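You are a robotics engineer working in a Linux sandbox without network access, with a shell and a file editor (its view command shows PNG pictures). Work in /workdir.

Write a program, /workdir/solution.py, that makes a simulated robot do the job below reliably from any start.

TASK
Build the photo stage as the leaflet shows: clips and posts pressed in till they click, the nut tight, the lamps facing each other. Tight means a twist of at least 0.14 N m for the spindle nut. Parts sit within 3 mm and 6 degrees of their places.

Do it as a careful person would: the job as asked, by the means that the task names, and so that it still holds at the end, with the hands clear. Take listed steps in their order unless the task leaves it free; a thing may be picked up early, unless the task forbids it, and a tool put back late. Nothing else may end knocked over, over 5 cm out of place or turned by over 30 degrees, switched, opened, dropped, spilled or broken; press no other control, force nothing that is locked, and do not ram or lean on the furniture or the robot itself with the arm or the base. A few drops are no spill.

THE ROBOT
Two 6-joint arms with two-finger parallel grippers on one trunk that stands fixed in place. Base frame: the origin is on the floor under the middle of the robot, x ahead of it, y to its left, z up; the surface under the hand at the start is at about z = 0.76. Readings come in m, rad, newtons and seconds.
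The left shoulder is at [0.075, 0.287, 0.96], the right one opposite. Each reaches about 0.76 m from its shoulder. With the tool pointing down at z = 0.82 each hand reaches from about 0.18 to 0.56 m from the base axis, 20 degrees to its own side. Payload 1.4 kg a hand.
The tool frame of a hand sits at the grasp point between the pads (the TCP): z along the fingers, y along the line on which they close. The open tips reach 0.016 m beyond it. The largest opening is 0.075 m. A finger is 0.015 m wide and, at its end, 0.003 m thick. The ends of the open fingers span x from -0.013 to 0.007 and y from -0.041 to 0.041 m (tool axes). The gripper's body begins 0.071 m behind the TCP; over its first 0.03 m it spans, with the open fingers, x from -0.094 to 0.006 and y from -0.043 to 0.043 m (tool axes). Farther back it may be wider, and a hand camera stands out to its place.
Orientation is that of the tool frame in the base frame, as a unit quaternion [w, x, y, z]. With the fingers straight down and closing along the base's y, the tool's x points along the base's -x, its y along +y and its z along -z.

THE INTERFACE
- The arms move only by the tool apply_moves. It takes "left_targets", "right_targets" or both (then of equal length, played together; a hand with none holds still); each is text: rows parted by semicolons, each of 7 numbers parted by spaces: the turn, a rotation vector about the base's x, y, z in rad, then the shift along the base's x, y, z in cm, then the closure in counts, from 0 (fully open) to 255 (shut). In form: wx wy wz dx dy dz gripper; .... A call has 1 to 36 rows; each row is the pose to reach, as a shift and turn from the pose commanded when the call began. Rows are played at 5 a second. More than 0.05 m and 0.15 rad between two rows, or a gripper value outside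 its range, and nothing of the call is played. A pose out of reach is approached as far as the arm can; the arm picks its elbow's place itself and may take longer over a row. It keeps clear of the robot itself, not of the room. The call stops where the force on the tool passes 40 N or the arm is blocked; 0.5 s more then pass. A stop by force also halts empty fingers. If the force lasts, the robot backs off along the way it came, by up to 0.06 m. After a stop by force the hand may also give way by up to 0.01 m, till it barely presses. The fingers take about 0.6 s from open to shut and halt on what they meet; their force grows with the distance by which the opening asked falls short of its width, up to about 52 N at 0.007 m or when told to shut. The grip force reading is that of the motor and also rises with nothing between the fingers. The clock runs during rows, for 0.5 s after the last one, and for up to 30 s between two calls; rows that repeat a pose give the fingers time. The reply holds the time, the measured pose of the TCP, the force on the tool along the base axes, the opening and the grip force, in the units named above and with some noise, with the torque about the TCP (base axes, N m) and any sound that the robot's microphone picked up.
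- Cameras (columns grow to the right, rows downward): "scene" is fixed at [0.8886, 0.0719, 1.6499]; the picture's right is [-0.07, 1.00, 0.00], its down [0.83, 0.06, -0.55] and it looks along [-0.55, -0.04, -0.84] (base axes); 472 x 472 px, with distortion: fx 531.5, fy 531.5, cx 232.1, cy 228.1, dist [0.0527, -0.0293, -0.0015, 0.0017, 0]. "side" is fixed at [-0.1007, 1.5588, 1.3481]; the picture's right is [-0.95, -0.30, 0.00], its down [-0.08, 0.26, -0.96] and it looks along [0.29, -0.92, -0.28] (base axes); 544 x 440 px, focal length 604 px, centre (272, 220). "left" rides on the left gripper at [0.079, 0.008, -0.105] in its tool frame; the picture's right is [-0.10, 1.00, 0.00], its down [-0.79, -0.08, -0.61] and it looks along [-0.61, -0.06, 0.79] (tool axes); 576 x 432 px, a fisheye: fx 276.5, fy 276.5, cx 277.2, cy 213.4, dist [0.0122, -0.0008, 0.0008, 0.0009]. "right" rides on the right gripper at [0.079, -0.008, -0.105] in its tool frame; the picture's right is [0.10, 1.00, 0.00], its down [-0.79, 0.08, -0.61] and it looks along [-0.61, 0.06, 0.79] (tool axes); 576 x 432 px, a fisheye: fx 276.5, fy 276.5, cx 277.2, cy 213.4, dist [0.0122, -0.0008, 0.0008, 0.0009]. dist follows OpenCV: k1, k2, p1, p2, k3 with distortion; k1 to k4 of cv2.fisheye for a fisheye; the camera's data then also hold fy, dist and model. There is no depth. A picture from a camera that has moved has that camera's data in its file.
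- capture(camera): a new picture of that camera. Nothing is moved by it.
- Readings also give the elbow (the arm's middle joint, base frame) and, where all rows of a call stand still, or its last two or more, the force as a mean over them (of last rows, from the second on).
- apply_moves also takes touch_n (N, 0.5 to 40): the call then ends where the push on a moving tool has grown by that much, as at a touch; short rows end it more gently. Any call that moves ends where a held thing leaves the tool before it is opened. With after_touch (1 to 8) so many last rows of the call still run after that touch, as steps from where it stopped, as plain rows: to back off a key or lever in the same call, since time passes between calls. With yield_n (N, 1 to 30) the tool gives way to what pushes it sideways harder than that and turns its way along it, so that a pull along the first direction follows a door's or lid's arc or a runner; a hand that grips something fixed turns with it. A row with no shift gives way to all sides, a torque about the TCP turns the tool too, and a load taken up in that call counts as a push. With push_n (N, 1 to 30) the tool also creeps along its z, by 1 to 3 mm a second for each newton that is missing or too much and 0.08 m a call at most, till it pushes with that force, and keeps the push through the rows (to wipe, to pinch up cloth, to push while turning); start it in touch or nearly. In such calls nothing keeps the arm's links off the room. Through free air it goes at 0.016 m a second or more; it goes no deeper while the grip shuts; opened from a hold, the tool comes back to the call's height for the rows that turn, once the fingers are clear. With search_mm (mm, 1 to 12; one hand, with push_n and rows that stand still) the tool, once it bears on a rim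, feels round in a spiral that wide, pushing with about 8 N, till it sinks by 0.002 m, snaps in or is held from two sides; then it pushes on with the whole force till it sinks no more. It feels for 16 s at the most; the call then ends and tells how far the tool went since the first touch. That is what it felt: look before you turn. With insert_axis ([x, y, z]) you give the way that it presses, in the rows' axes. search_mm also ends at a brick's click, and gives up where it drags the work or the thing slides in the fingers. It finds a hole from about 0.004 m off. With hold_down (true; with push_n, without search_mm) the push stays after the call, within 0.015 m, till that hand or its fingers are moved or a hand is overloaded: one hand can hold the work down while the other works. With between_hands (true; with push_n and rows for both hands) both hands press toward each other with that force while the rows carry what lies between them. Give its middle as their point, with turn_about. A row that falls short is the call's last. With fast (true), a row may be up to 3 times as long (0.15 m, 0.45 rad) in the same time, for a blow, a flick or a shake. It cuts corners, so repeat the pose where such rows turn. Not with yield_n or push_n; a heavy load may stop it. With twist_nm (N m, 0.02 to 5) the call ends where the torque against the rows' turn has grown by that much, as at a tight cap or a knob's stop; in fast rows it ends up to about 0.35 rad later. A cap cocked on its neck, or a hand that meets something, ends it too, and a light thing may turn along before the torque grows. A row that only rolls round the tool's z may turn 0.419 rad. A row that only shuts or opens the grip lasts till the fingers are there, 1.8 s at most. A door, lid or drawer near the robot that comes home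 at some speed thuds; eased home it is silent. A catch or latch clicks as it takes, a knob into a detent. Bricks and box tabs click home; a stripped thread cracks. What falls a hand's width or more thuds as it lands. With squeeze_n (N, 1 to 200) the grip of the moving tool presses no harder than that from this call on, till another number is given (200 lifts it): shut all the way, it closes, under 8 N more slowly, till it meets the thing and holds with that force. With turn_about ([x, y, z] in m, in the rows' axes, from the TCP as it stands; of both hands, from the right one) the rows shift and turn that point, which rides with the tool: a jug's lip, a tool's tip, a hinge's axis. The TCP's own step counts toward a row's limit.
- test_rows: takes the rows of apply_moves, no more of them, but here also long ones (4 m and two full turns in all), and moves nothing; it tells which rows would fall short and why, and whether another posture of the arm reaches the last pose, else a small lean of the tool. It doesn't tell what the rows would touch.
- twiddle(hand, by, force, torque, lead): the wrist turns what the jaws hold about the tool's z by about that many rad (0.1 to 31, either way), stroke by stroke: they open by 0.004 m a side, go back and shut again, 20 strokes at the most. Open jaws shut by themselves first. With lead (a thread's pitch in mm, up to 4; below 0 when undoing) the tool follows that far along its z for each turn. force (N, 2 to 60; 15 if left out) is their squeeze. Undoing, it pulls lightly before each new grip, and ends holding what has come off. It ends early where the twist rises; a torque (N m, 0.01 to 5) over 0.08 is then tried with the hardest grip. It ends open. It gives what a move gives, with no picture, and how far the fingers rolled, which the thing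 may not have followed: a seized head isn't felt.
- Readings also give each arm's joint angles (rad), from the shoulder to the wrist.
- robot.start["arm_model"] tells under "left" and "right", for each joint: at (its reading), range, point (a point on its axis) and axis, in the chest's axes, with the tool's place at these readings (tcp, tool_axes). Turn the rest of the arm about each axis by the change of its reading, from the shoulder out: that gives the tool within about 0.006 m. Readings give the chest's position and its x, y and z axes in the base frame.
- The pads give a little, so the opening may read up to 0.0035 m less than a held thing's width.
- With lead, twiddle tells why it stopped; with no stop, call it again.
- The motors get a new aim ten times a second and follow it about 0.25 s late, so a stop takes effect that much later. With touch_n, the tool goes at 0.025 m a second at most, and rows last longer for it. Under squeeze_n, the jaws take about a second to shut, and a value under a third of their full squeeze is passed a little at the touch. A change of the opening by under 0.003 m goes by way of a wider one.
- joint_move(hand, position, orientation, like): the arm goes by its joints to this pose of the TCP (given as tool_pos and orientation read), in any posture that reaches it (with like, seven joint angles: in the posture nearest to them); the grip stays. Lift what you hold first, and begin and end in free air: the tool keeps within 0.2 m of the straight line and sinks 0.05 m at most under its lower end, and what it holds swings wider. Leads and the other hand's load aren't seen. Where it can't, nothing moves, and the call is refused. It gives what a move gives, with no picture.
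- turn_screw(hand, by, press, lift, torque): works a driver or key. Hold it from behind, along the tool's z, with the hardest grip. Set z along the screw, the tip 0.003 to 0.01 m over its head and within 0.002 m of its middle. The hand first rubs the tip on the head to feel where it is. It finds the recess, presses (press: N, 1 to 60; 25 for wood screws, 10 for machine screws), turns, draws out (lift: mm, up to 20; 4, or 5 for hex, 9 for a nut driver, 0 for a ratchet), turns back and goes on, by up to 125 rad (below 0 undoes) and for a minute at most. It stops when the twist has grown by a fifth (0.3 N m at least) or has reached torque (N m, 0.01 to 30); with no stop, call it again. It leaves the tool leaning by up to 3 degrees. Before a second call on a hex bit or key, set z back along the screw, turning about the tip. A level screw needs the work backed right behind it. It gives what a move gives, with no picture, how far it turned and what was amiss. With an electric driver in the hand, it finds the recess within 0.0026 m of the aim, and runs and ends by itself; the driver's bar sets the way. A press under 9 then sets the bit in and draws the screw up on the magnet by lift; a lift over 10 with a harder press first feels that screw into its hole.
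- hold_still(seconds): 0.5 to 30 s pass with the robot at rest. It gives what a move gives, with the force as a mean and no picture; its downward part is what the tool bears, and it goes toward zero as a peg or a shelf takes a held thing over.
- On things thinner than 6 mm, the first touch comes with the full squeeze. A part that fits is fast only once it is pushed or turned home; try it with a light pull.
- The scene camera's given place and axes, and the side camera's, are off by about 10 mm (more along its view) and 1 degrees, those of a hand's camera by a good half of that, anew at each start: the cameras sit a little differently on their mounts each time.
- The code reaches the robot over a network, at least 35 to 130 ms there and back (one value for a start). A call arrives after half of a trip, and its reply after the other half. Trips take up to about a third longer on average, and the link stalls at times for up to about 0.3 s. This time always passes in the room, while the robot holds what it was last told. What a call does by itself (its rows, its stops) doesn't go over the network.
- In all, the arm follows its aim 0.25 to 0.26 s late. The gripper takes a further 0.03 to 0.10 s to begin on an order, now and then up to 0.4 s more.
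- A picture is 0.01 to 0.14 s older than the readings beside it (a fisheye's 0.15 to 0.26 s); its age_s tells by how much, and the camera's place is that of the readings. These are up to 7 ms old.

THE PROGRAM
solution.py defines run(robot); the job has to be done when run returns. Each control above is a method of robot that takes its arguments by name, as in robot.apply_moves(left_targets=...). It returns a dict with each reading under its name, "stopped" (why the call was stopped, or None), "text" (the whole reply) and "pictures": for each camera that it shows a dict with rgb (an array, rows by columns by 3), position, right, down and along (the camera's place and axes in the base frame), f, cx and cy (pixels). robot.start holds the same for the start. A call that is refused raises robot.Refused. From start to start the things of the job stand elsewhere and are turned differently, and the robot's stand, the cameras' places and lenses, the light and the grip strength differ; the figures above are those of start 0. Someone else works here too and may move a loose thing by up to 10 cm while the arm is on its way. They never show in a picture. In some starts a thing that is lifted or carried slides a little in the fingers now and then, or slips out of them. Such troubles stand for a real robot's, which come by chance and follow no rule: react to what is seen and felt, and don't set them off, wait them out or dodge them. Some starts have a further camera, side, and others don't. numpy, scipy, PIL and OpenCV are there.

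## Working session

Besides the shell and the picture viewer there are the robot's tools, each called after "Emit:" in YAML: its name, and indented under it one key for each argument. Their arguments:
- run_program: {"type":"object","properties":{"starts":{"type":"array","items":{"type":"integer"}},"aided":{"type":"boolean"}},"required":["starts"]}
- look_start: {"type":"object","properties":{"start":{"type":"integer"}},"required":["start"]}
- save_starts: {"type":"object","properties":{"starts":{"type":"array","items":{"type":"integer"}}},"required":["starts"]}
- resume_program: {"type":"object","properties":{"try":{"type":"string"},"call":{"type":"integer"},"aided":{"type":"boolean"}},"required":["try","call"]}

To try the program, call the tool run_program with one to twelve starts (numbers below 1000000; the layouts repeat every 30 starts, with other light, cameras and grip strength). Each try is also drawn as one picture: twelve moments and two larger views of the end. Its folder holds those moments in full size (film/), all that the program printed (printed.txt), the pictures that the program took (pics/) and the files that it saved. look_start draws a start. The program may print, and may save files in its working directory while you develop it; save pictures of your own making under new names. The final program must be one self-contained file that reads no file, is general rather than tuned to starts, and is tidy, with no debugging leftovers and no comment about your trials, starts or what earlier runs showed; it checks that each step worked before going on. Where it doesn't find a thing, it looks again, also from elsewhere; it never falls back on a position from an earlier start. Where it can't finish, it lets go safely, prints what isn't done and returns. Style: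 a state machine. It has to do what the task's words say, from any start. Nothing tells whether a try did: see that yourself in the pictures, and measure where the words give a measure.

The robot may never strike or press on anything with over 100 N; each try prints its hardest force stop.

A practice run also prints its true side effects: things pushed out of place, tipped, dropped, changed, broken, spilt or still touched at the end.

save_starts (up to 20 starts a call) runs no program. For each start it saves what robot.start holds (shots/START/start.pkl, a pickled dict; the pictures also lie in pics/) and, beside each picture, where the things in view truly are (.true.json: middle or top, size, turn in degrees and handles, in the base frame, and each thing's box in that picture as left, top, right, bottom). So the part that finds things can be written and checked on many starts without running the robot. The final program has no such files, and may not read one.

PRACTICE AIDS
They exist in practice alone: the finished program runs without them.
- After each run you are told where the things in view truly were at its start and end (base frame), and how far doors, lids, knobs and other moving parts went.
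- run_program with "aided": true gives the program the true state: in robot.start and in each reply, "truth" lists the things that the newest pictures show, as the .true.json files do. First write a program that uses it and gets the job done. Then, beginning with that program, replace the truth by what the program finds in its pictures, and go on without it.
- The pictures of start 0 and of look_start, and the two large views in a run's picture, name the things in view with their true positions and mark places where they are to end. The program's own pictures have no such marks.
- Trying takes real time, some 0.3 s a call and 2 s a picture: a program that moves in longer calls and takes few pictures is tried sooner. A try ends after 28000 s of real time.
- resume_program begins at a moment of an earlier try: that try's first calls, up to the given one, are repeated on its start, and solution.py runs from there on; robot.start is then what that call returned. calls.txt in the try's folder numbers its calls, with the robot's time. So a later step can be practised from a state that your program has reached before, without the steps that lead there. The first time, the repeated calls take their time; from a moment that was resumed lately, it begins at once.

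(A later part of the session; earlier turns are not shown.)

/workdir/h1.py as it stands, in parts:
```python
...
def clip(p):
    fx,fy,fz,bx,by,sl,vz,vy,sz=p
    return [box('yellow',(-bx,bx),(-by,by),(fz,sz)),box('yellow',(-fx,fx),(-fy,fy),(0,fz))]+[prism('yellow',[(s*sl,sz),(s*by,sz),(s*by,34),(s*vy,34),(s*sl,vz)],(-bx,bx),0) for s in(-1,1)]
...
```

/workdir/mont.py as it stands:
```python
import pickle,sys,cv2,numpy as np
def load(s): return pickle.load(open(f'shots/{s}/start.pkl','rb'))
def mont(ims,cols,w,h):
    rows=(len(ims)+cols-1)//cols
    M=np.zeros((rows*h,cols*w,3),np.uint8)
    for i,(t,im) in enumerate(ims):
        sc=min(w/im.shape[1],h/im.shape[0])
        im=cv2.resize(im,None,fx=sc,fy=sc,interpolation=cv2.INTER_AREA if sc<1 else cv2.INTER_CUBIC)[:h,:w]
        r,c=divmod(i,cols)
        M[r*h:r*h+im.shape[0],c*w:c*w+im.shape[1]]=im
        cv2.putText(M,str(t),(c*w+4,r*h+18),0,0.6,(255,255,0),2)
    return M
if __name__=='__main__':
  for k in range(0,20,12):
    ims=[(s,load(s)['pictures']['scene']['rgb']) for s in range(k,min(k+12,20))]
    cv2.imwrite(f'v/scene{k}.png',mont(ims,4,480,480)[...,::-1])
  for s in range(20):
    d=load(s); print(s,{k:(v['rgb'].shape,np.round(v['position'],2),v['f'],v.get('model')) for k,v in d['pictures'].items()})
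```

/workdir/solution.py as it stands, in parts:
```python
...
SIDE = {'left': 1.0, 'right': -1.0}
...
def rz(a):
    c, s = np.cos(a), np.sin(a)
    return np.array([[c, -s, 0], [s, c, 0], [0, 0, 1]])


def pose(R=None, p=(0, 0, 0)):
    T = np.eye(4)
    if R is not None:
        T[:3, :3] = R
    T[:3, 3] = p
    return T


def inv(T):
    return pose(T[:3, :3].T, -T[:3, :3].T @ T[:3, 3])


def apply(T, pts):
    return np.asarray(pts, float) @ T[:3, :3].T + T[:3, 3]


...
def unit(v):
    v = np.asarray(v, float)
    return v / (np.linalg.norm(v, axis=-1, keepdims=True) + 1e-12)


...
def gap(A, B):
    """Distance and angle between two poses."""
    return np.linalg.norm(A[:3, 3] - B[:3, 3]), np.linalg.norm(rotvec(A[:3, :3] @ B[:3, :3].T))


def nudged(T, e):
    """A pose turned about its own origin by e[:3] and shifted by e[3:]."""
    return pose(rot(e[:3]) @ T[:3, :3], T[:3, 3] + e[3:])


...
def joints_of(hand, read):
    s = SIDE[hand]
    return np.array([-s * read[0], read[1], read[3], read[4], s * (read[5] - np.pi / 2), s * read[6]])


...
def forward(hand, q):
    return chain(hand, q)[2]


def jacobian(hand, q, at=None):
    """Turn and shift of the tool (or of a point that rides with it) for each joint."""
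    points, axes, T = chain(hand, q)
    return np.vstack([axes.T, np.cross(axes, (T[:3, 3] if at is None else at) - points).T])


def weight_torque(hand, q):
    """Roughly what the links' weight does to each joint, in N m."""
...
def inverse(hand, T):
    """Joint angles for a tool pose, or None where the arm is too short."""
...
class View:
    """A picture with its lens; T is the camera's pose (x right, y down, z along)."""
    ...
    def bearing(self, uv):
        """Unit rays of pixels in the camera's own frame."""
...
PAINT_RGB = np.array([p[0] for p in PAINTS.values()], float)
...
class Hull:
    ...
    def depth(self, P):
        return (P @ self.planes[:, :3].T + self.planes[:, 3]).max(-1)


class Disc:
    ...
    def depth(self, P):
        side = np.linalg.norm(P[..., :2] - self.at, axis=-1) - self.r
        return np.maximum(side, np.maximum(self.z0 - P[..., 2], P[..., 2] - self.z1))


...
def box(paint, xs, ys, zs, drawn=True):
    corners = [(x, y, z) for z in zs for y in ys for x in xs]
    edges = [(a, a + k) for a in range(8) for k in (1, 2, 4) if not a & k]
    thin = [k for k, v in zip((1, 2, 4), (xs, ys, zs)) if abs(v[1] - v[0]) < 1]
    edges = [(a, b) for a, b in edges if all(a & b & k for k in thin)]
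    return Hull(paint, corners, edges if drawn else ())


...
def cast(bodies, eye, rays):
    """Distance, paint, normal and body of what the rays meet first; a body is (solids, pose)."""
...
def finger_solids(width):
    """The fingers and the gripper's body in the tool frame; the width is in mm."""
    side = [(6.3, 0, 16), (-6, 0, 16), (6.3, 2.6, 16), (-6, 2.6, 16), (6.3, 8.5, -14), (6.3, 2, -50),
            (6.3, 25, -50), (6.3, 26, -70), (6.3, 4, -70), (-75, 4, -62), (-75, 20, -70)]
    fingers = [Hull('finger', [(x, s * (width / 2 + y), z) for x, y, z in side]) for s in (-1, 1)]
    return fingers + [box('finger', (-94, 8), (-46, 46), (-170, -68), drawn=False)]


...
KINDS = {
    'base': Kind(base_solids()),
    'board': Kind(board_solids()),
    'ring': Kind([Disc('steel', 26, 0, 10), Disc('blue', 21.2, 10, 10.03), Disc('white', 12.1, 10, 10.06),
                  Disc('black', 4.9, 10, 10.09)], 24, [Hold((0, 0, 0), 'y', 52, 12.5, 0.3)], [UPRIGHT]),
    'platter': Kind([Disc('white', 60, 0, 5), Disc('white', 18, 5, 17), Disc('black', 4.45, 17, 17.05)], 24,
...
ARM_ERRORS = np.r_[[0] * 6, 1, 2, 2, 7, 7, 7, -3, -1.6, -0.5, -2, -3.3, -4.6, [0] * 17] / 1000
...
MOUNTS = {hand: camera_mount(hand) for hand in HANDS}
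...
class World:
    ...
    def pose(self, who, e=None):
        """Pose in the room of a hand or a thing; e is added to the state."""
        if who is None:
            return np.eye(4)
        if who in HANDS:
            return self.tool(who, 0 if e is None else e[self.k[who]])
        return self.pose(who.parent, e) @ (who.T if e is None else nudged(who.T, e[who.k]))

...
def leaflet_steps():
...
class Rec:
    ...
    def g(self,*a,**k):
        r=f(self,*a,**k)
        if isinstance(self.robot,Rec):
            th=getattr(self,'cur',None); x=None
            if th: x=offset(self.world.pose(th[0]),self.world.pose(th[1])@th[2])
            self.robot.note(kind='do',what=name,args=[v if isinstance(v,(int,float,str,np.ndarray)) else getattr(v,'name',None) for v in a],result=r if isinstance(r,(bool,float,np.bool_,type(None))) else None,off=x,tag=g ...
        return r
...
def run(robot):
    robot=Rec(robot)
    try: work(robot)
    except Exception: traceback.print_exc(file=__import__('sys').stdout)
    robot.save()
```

```bash
cd /workdir; cat > fake.py <<'E'
"""rough stand-in for the robot, for dry runs"""
import numpy as np,pickle,json,sys,time,os,cv2
import solution as Z
from mont import load
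def truth(s):
    T={}
    for c in ['scene','left','right','side']:
        try: d=json.load(open(f'/workdir/shots/{s}/pics/000_{c}.true.json'))
        except: continue
        for t in d['things']: T[(t['name'],tuple(t['centre']))]=t
    return list(T.values())
KIND={'bearing ring':'ring','white platter':'platter','spindle nut':'nut','red plinth':'plinth','lamp post':'post','yellow card clip':'clip','lamp head':'lamp','orange filter':'orange','blue filter':'blue','green backdrop':'backdrop'}
def true_pose(t):
    n=KIND[t['name']];K=Z.KINDS[n];yaw=np.radians(t['yaw']+{'orange':90,'blue':90}.get(n,0))
    if n=='clip' and t['tilt']>60:
        return Z.pose(Z.rz(yaw),t['centre'][:2]+[t['foot_top_z'][0]])@K.rests[2 if t['foot_top_z'][1]-t['foot_top_z'][0]>.0225 else 1]
    return Z.pose(Z.rz(yaw),t['centre'][:2]+[max(t['foot_top_z'][0],Z.BOARD if t['tilt']>3 else 0)])
class Fake:
    class Refused(Exception): pass
    def __init__(s,n):
        s.start=load(n); tr=s.start['truth']=truth(n); s.t=0; s.rng=np.random.default_rng(n); s.npic=0; s.text=''
        s.q={h:Z.joints_of(h,s.start[h+'_joint angles']) for h in Z.HANDS}; s.aim=dict(s.q); s.w={h:.075 for h in Z.HANDS}
        s.off={h:s.rng.normal(0,.02,6) for h in Z.HANDS}; s.held={h:None for h in Z.HANDS}
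        b=[t for t in tr if t['name']=='stage base'][0]; s.B=Z.pose(Z.rz(np.radians(b['yaw']+90)),b['centre'][:2]+[.788])
        b=[t for t in tr if 'backdrop' in t['name']][0]; K=Z.pose(Z.rz(np.radians(b['yaw'])),b['centre'][:2]+[Z.BOARD])@Z.pose(None,[-.055,-.293,0])
        s.things=[['base',s.B],['board',K]]+[[KIND[t['name']],true_pose(t)] for t in tr if t['name'] in KIND]
        s.steps=Z.leaflet_steps(); s.rays={}
        for st in s.steps: st.P=(st.host.P if st.host else s.B)@st.seat
    def tool(s,h,q=None): return Z.forward(h,(s.q[h] if q is None else q)+s.off[h])
    def reply(s):
        r=dict(stopped=None,time=s.t,pictures={},text=s.text); s.text=''
        for h in Z.HANDS:
            band=Z.FRICTION; lag=s.aim[h]-s.q[h]; play=np.clip(lag/np.array([0.005, 0.025, 0.02, 0.02, 0.012, 0.012]),-1,1)
            q=s.q[h]-Z.ARM_ERRORS[Z.GIVE]*Z.weight_torque(h,s.q[h])-Z.ARM_ERRORS[Z.PLAY]*play
            T=Z.forward(h,q);x,y,z,w=Z.Rotation.from_matrix(T[:3,:3]).as_quat();k=Z.SIDE[h]
            r.update({h+'_tool_pos':T[:3,3],h+'_orientation':[w,x,y,z],h+'_width':s.w[h]-.001*(s.held[h] is not None),h+'_wrist_force':[0,0,0],h+'_ft_torque':[0,0,0],h+'_finger_force':0,h+'_joint angles':[-k*q[0],q[1],0,q[2],q[3],k*q[4]+np.pi/2,k*q[5]]})
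        return r
    def joint_move(s,hand,position,orientation):
        w,x,y,z=orientation; s.aim[hand]=Z.inverse(hand,Z.pose(Z.Rotation.from_quat([x,y,z,w]).as_matrix(),position)); return s.reply()
    def hold_still(s,seconds): s.t+=seconds; return s.reply()
    def twiddle(s,**k): r=s.reply(); r['stopped']='twist'; return r
    def move(s,h):
        q=s.q[h]; shift=Z.ARM_ERRORS[Z.GIVE]*Z.weight_torque(h,q); a=s.aim[h]+shift
        ahead,back=Z.FRICTION+Z.FRICTION_PER_NM*np.abs(Z.weight_torque(h,q))+np.abs(Z.ARM_ERRORS[Z.PLAY]); n=s.rng.normal(0,1,6)*[.0013,.0023,.0033,.003,.002,.002]
        new=np.where(a-q>ahead*1.12,a-ahead+n,np.where(q-a>back*1.12,a+back+n,q))
        if s.held[h]:
            th,G=s.held[h]; P=s.tool(h)@G; N=s.tool(h,new)@G
            for st in s.steps:
                if st.name!=th[0]: continue
                d=P[:3,3]-st.P[:3,3]; e=N[:3,3]-st.P[:3,3]; low=st.entry if st.name=='nut' and 0 else 0
                if np.linalg.norm(d[:2])<.008 and -.003<d[2]<st.entry+.02:
                    if d[2]>st.entry+1e-5 and e[2]<st.entry: new=q+(new-q)*(d[2]-st.entry)/(d[2]-e[2])
                    elif d[2]<st.entry+1e-5:
                        J=Z.jacobian(h,q+s.off[h]); way=np.linalg.solve(J,[0,0,0,0,0,-1.]); f=way@(Z.STIFFNESS*(a-q)); fr=np.abs(way)@(Z.STIFFNESS*(ahead if f>0 else back))*.8
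                        dz=np.sign(f)*max(abs(f)-fr,0)/(way@(Z.STIFFNESS*way))
                        if np.linalg.norm(d[:2])>.0013 and d[2]>st.entry-.0005:
                            if e[2]<d[2]: new=q
                        else:
                            if f-fr>12 and d[2]<.001 and st.fix=='click' and not hasattr(st,'clicked'): s.text+='a click'; st.clicked=1
                            new=q+way*min(dz,d[2])+np.linalg.solve(J,np.r_[0,0,0,-d[:2],0])
        def low(q):
            T=s.tool(h,q); z=Z.apply(T,[(x,y,.016) for x in(-.006,.0063) for y in (-.01,.01)])[:,2].min()
            if s.held[h]: z=min(z,Z.apply(T@s.held[h][1],Z.KINDS[s.held[h][0][0]].skin)[:,2].min())
            return z
        if low(new)<.7655 and low(new)<low(q): new=q+(new-q)*np.clip((low(q)-.7655)/(low(q)-low(new)),0,1)
        s.q[h]=new
        if s.held[h]: s.held[h][0][1]=s.tool(h)@s.held[h][1]
    def grip(s,h,w):
        T=s.tool(h)
        if s.held[h]:
            if w>s.w[h]+.001: s.held[h]=None; s.w[h]=w
            return
        if w<s.w[h]:
            for th in s.things[2:]:
                K=Z.KINDS[th[0]]; G=Z.inv(T)@th[1]; ys=np.linspace(-s.w[h]/2,s.w[h]/2,151); P=np.array([(x,y,z) for x in(-.003,.003) for z in(.004,.009,.014) for y in ys])
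                ins=np.min([so.depth(Z.apply(Z.inv(G),P)) for so in K.solids],0)<0
                if ins.any() and np.ptp(P[ins,1])>w:
                    s.w[h]=np.ptp(P[ins,1])+.0005; G[1,3]-=(P[ins,1].max()+P[ins,1].min())/2; s.held[h]=(th,G); return
        s.w[h]=w
    def apply_moves(s,**k):
        for h in Z.HANDS:
            if h+'_targets' in k:
                rows=np.array([r.split() for r in k[h+'_targets'].split(';')],float); A=Z.forward(h,s.aim[h]); last=A; s.t+=.2*len(rows)+.5; assert len(rows)<=36
                for r in rows:
                    T=Z.nudged(A,r[:6]*[1,1,1,.01,.01,.01]); g=Z.gap(T,last); last=T; assert g[0]<.05 and g[1]<.15
                    s.aim[h]=Z.inverse(h,T); s.move(h); s.grip(h,.075*(1-r[6]/255))
        return s.reply()
    def capture(s,camera):
        p=dict(s.start['pictures'][camera]); v=Z.View(p); s.npic+=1
        cam=s.tool(camera)@Z.MOUNTS[camera] if camera in Z.HANDS else v.T
        if camera not in s.rays: s.rays[camera]=v.bearing(np.stack(np.meshgrid(np.arange(v.w),np.arange(v.h)),-1).reshape(-1,2))
        bodies=[([Z.box('finger',(190,1200),(-900,900),(700,760))],np.eye(4))]+[(Z.KINDS[n].solids,T) for n,T in s.things]+[(Z.finger_solids(round(s.w[h]*1000)),s.tool(h)) for h in Z.HANDS]
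        d,paint,nrm,which=Z.cast(bodies,cam[:3,3],s.rays[camera]@cam[:3,:3].T)
        im=Z.PAINT_RGB[paint]*(0.7+0.3*nrm@Z.unit([.3,.2,1]))[:,None]; im[which==0]=(70,55,45); im[which<0]=170
        p['rgb']=cv2.GaussianBlur(im.reshape(v.h,v.w,3),(0,0),.8).clip(0,255).astype(np.uint8)
        if os.environ.get('PICS'): cv2.imwrite('/workdir/pics/%03d.png'%s.npic,p['rgb'][...,::-1])
        r=dict(pictures={camera:p}); return r
if __name__=='__main__':
    f=Fake(int(sys.argv[1])); t0=time.time()
    Z.run(f); print('robot time',round(f.t),'pictures',f.npic,'cpu',round(time.time()-t0))
    for st in f.steps:
        c=[T for n,T in f.things if n==st.name]; T=min(c,key=lambda T:Z.gap(T,st.P)[0]); print(st.title,round(Z.gap(T,st.P)[0]*1000,1),end='; ')
E
export OMP_NUM_THREADS=1 OPENBLAS_NUM_THREADS=1; (timeout 570 python fake.py 2 > /tmp/a.txt 2>&1 & timeout 570 python fake.py 12 > /tmp/b.txt 2>&1; wait); cat /tmp/a.txt /tmp/b.txt
```

```text
Traceback (most recent call last):
  File "/workdir/solution.py", line 2020, in run
    try: work(robot)
         ~~~~^^^^^^^
  File "/workdir/solution.py", line 1969, in work
    for h in HANDS: S.tag='mount'; S.calibrate_mount(h)
                                   ~~~~~~~~~~~~~~~~~^^^
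  File "/workdir/solution.py", line 1584, in calibrate_mount
    raise Trouble('the %s camera does not show its fingers' % hand)
solution.Trouble: the left camera does not show its fingers
calls 14 wall 4
robot time 19 pictures 4 cpu 4
bearing ring 238.9; platter 250.1; spindle nut 156.4; plinth 232.6; left post 288.8; right post 121.0; left clip 299.3; right clip 193.6; left lamp 121.2; right lamp 204.7; orange filter 358.3; blue filter 141.0; backdrop 302.7; Traceback (most recent call last):
  File "/workdir/solution.py", line 2020, in run
    try: work(robot)
         ~~~~^^^^^^^
  File "/workdir/solution.py", line 1969, in work
    for h in HANDS: S.tag='mount'; S.calibrate_mount(h)
                                   ~~~~~~~~~~~~~~~~~^^^
  File "/workdir/solution.py", line 1584, in calibrate_mount
    raise Trouble('the %s camera does not show its fingers' % hand)
solution.Trouble: the left camera does not show its fingers
calls 14 wall 3
robot time 18 pictures 4 cpu 3
bearing ring 252.8; platter 261.2; spindle nut 181.4; plinth 347.6; left post 288.8; right post 121.0; left clip 238.4; right clip 128.7; left lamp 173.6; right lamp 229.5; orange filter 356.3; blue filter 139.5; backdrop 302.7; 
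```

```bash
cd /workdir; ls; wc -l src/*.py; cat build.sh; cat fake.py
```

```text
build.sh
crop.py
dev.py
fake.py
g1.pkl
g1.py
g10.py
g11.py
g2.py
g3.py
g4.py
g5.py
g6.pkl
g6.py
g7.py
g8.pkl
g8.py
g9.py
h1.py
h2.py
h3.py
k1.py
lg.py
log.pkl
m2.py
mont.py
p1.py
pics
plot.py
runs
sh.py
shots
solution.py
src
src_old
start0
t1.py
tt.py
v
   145 src/arm.py
   150 src/body.py
    69 src/cam.py
    47 src/e1.py
    49 src/e2.py
   103 src/e3.py
    31 src/e4.py
    81 src/e5.py
    59 src/find.py
   285 src/fit.py
   198 src/kin.py
   126 src/parts.py
   227 src/plan.py
    38 src/rec.py
   119 src/room.py
    26 src/seats.py
   246 src/skills.py
    91 src/survey.py
   162 src/world.py
  2252 total
#!/bin/bash
cd /workdir/src; cat kin.py cam.py fit.py parts.py arm.py world.py find.py room.py plan.py seats.py body.py survey.py skills.py $(for f in "$@"; do echo $f.py; done) > ../solution.py; cd ..; python -c "import solution"
"""rough stand-in for the robot, for dry runs"""
import numpy as np,pickle,json,sys,time,os,cv2
import solution as Z
from mont import load
def truth(s):
    T={}
    for c in ['scene','left','right','side']:
        try: d=json.load(open(f'/workdir/shots/{s}/pics/000_{c}.true.json'))
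        except: continue
        for t in d['things']: T[(t['name'],tuple(t['centre']))]=t
    return list(T.values())
KIND={'bearing ring':'ring','white platter':'platter','spindle nut':'nut','red plinth':'plinth','lamp post':'post','yellow card clip':'clip','lamp head':'lamp','orange filter':'orange','blue filter':'blue','green backdrop':'backdrop'}
def true_pose(t):
    n=KIND[t['name']];K=Z.KINDS[n];yaw=np.radians(t['yaw']+{'orange':90,'blue':90}.get(n,0))
    if n=='clip' and t['tilt']>60:
        return Z.pose(Z.rz(yaw),t['centre'][:2]+[t['foot_top_z'][0]])@K.rests[2 if t['foot_top_z'][1]-t['foot_top_z'][0]>.0225 else 1]
    return Z.pose(Z.rz(yaw),t['centre'][:2]+[max(t['foot_top_z'][0],Z.BOARD if t['tilt']>3 else 0)])
class Fake:
    class Refused(Exception): pass
    def __init__(s,n):
        s.start=load(n); tr=s.start['truth']=truth(n); s.t=0; s.rng=np.random.default_rng(n); s.npic=0; s.text=''
        s.q={h:Z.joints_of(h,s.start[h+'_joint angles']) for h in Z.HANDS}; s.aim=dict(s.q); s.w={h:.075 for h in Z.HANDS}
        s.off={h:s.rng.normal(0,.02,6) for h in Z.HANDS}; s.held={h:None for h in Z.HANDS}
        b=[t for t in tr if t['name']=='stage base'][0]; s.B=Z.pose(Z.rz(np.radians(b['yaw']+90)),b['centre'][:2]+[.788])
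        b=[t for t in tr if 'backdrop' in t['name']][0]; K=Z.pose(Z.rz(np.radians(b['yaw'])),b['centre'][:2]+[Z.BOARD])@Z.pose(None,[-.055,-.293,0])
        s.things=[['base',s.B],['board',K]]+[[KIND[t['name']],true_pose(t)] for t in tr if t['name'] in KIND]
        s.steps=Z.leaflet_steps(); s.rays={}
        for st in s.steps: st.P=(st.host.P if st.host else s.B)@st.seat
    def tool(s,h,q=None): return Z.forward(h,(s.q[h] if q is None else q)+s.off[h])
    def reply(s):
        r=dict(stopped=None,time=s.t,pictures={},text=s.text); s.text=''
        for h in Z.HANDS:
            band=Z.FRICTION; lag=s.aim[h]-s.q[h]; play=np.clip(lag/np.array([0.005, 0.025, 0.02, 0.02, 0.012, 0.012]),-1,1)
            q=s.q[h]-Z.ARM_ERRORS[Z.GIVE]*Z.weight_torque(h,s.q[h])-Z.ARM_ERRORS[Z.PLAY]*play
            T=Z.forward(h,q);x,y,z,w=Z.Rotation.from_matrix(T[:3,:3]).as_quat();k=Z.SIDE[h]
            r.update({h+'_tool_pos':T[:3,3],h+'_orientation':[w,x,y,z],h+'_width':s.w[h]-.001*(s.held[h] is not None),h+'_wrist_force':[0,0,0],h+'_ft_torque':[0,0,0],h+'_finger_force':0,h+'_joint angles':[-k*q[0],q[1],0,q[2],q[3],k*q[4]+np.pi/2,k*q[5]]})
        return r
    def joint_move(s,hand,position,orientation):
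        w,x,y,z=orientation; s.aim[hand]=Z.inverse(hand,Z.pose(Z.Rotation.from_quat([x,y,z,w]).as_matrix(),position)); return s.reply()
    def hold_still(s,seconds): s.t+=seconds; return s.reply()
    def twiddle(s,**k): r=s.reply(); r['stopped']='twist'; return r
    def move(s,h):
        q=s.q[h]; shift=Z.ARM_ERRORS[Z.GIVE]*Z.weight_torque(h,q); a=s.aim[h]+shift
        ahead,back=Z.FRICTION+Z.FRICTION_PER_NM*np.abs(Z.weight_torque(h,q))+np.abs(Z.ARM_ERRORS[Z.PLAY]); n=s.rng.normal(0,1,6)*[.0013,.0023,.0033,.003,.002,.002]
        new=np.where(a-q>ahead*1.12,a-ahead+n,np.where(q-a>back*1.12,a+back+n,q))
        if s.held[h]:
            th,G=s.held[h]; P=s.tool(h)@G; N=s.tool(h,new)@G
            for st in s.steps:
                if st.name!=th[0]: continue
                d=P[:3,3]-st.P[:3,3]; e=N[:3,3]-st.P[:3,3]; low=st.entry if st.name=='nut' and 0 else 0
                if np.linalg.norm(d[:2])<.008 and -.003<d[2]<st.entry+.02:
                    if d[2]>st.entry+1e-5 and e[2]<st.entry: new=q+(new-q)*(d[2]-st.entry)/(d[2]-e[2])
                    elif d[2]<st.entry+1e-5:
                        J=Z.jacobian(h,q+s.off[h]); way=np.linalg.solve(J,[0,0,0,0,0,-1.]); f=way@(Z.STIFFNESS*(a-q)); fr=np.abs(way)@(Z.STIFFNESS*(ahead if f>0 else back))*.8
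                        dz=np.sign(f)*max(abs(f)-fr,0)/(way@(Z.STIFFNESS*way))
                        if np.linalg.norm(d[:2])>.0013 and d[2]>st.entry-.0005:
                            if e[2]<d[2]: new=q
                        else:
                            if f-fr>12 and d[2]<.001 and st.fix=='click' and not hasattr(st,'clicked'): s.text+='a click'; st.clicked=1
                            new=q+way*min(dz,d[2])+np.linalg.solve(J,np.r_[0,0,0,-d[:2],0])
        def low(q):
            T=s.tool(h,q); z=Z.apply(T,[(x,y,.016) for x in(-.006,.0063) for y in (-.01,.01)])[:,2].min()
            if s.held[h]: z=min(z,Z.apply(T@s.held[h][1],Z.KINDS[s.held[h][0][0]].skin)[:,2].min())
            return z
        if low(new)<.7655 and low(new)<low(q): new=q+(new-q)*np.clip((low(q)-.7655)/(low(q)-low(new)),0,1)
        s.q[h]=new
        if s.held[h]: s.held[h][0][1]=s.tool(h)@s.held[h][1]
    def grip(s,h,w):
        T=s.tool(h)
        if s.held[h]:
            if w>s.w[h]+.001: s.held[h]=None; s.w[h]=w
            return
        if w<s.w[h]:
            for th in s.things[2:]:
                K=Z.KINDS[th[0]]; G=Z.inv(T)@th[1]; ys=np.linspace(-s.w[h]/2,s.w[h]/2,151); P=np.array([(x,y,z) for x in(-.003,.003) for z in(.004,.009,.014) for y in ys])
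                ins=np.min([so.depth(Z.apply(Z.inv(G),P)) for so in K.solids],0)<0
                if ins.any() and np.ptp(P[ins,1])>w:
                    s.w[h]=np.ptp(P[ins,1])+.0005; G[1,3]-=(P[ins,1].max()+P[ins,1].min())/2; s.held[h]=(th,G); return
        s.w[h]=w
    def apply_moves(s,**k):
        for h in Z.HANDS:
            if h+'_targets' in k:
                rows=np.array([r.split() for r in k[h+'_targets'].split(';')],float); A=Z.forward(h,s.aim[h]); last=A; s.t+=.2*len(rows)+.5; assert len(rows)<=36
                for r in rows:
                    T=Z.nudged(A,r[:6]*[1,1,1,.01,.01,.01]); g=Z.gap(T,last); last=T; assert g[0]<.05 and g[1]<.15
                    s.aim[h]=Z.inverse(h,T); s.move(h); s.grip(h,.075*(1-r[6]/255))
        return s.reply()
    def capture(s,camera):
        p=dict(s.start['pictures'][camera]); v=Z.View(p); s.npic+=1
        cam=s.tool(camera)@Z.MOUNTS[camera] if camera in Z.HANDS else v.T
        if camera not in s.rays: s.rays[camera]=v.bearing(np.stack(np.meshgrid(np.arange(v.w),np.arange(v.h)),-1).reshape(-1,2))
        bodies=[([Z.box('finger',(190,1200),(-900,900),(700,760))],np.eye(4))]+[(Z.KINDS[n].solids,T) for n,T in s.things]+[(Z.finger_solids(round(s.w[h]*1000)),s.tool(h)) for h in Z.HANDS]
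        d,paint,nrm,which=Z.cast(bodies,cam[:3,3],s.rays[camera]@cam[:3,:3].T)
        im=Z.PAINT_RGB[paint]*(0.7+0.3*nrm@Z.unit([.3,.2,1]))[:,None]; im[which==0]=(70,55,45); im[which<0]=170
        p['rgb']=cv2.GaussianBlur(im.reshape(v.h,v.w,3),(0,0),.8).clip(0,255).astype(np.uint8)
        if os.environ.get('PICS'): cv2.imwrite('/workdir/pics/%03d.png'%s.npic,p['rgb'][...,::-1])
        r=dict(pictures={camera:p}); return r
if __name__=='__main__':
    f=Fake(int(sys.argv[1])); t0=time.time()
    Z.run(f); print('robot time',round(f.t),'pictures',f.npic,'cpu',round(time.time()-t0))
    for st in f.steps:
        c=[T for n,T in f.things if n==st.name]; T=min(c,key=lambda T:Z.gap(T,st.P)[0]); print(st.title,round(Z.gap(T,st.P)[0]*1000,1),end='; ')
```

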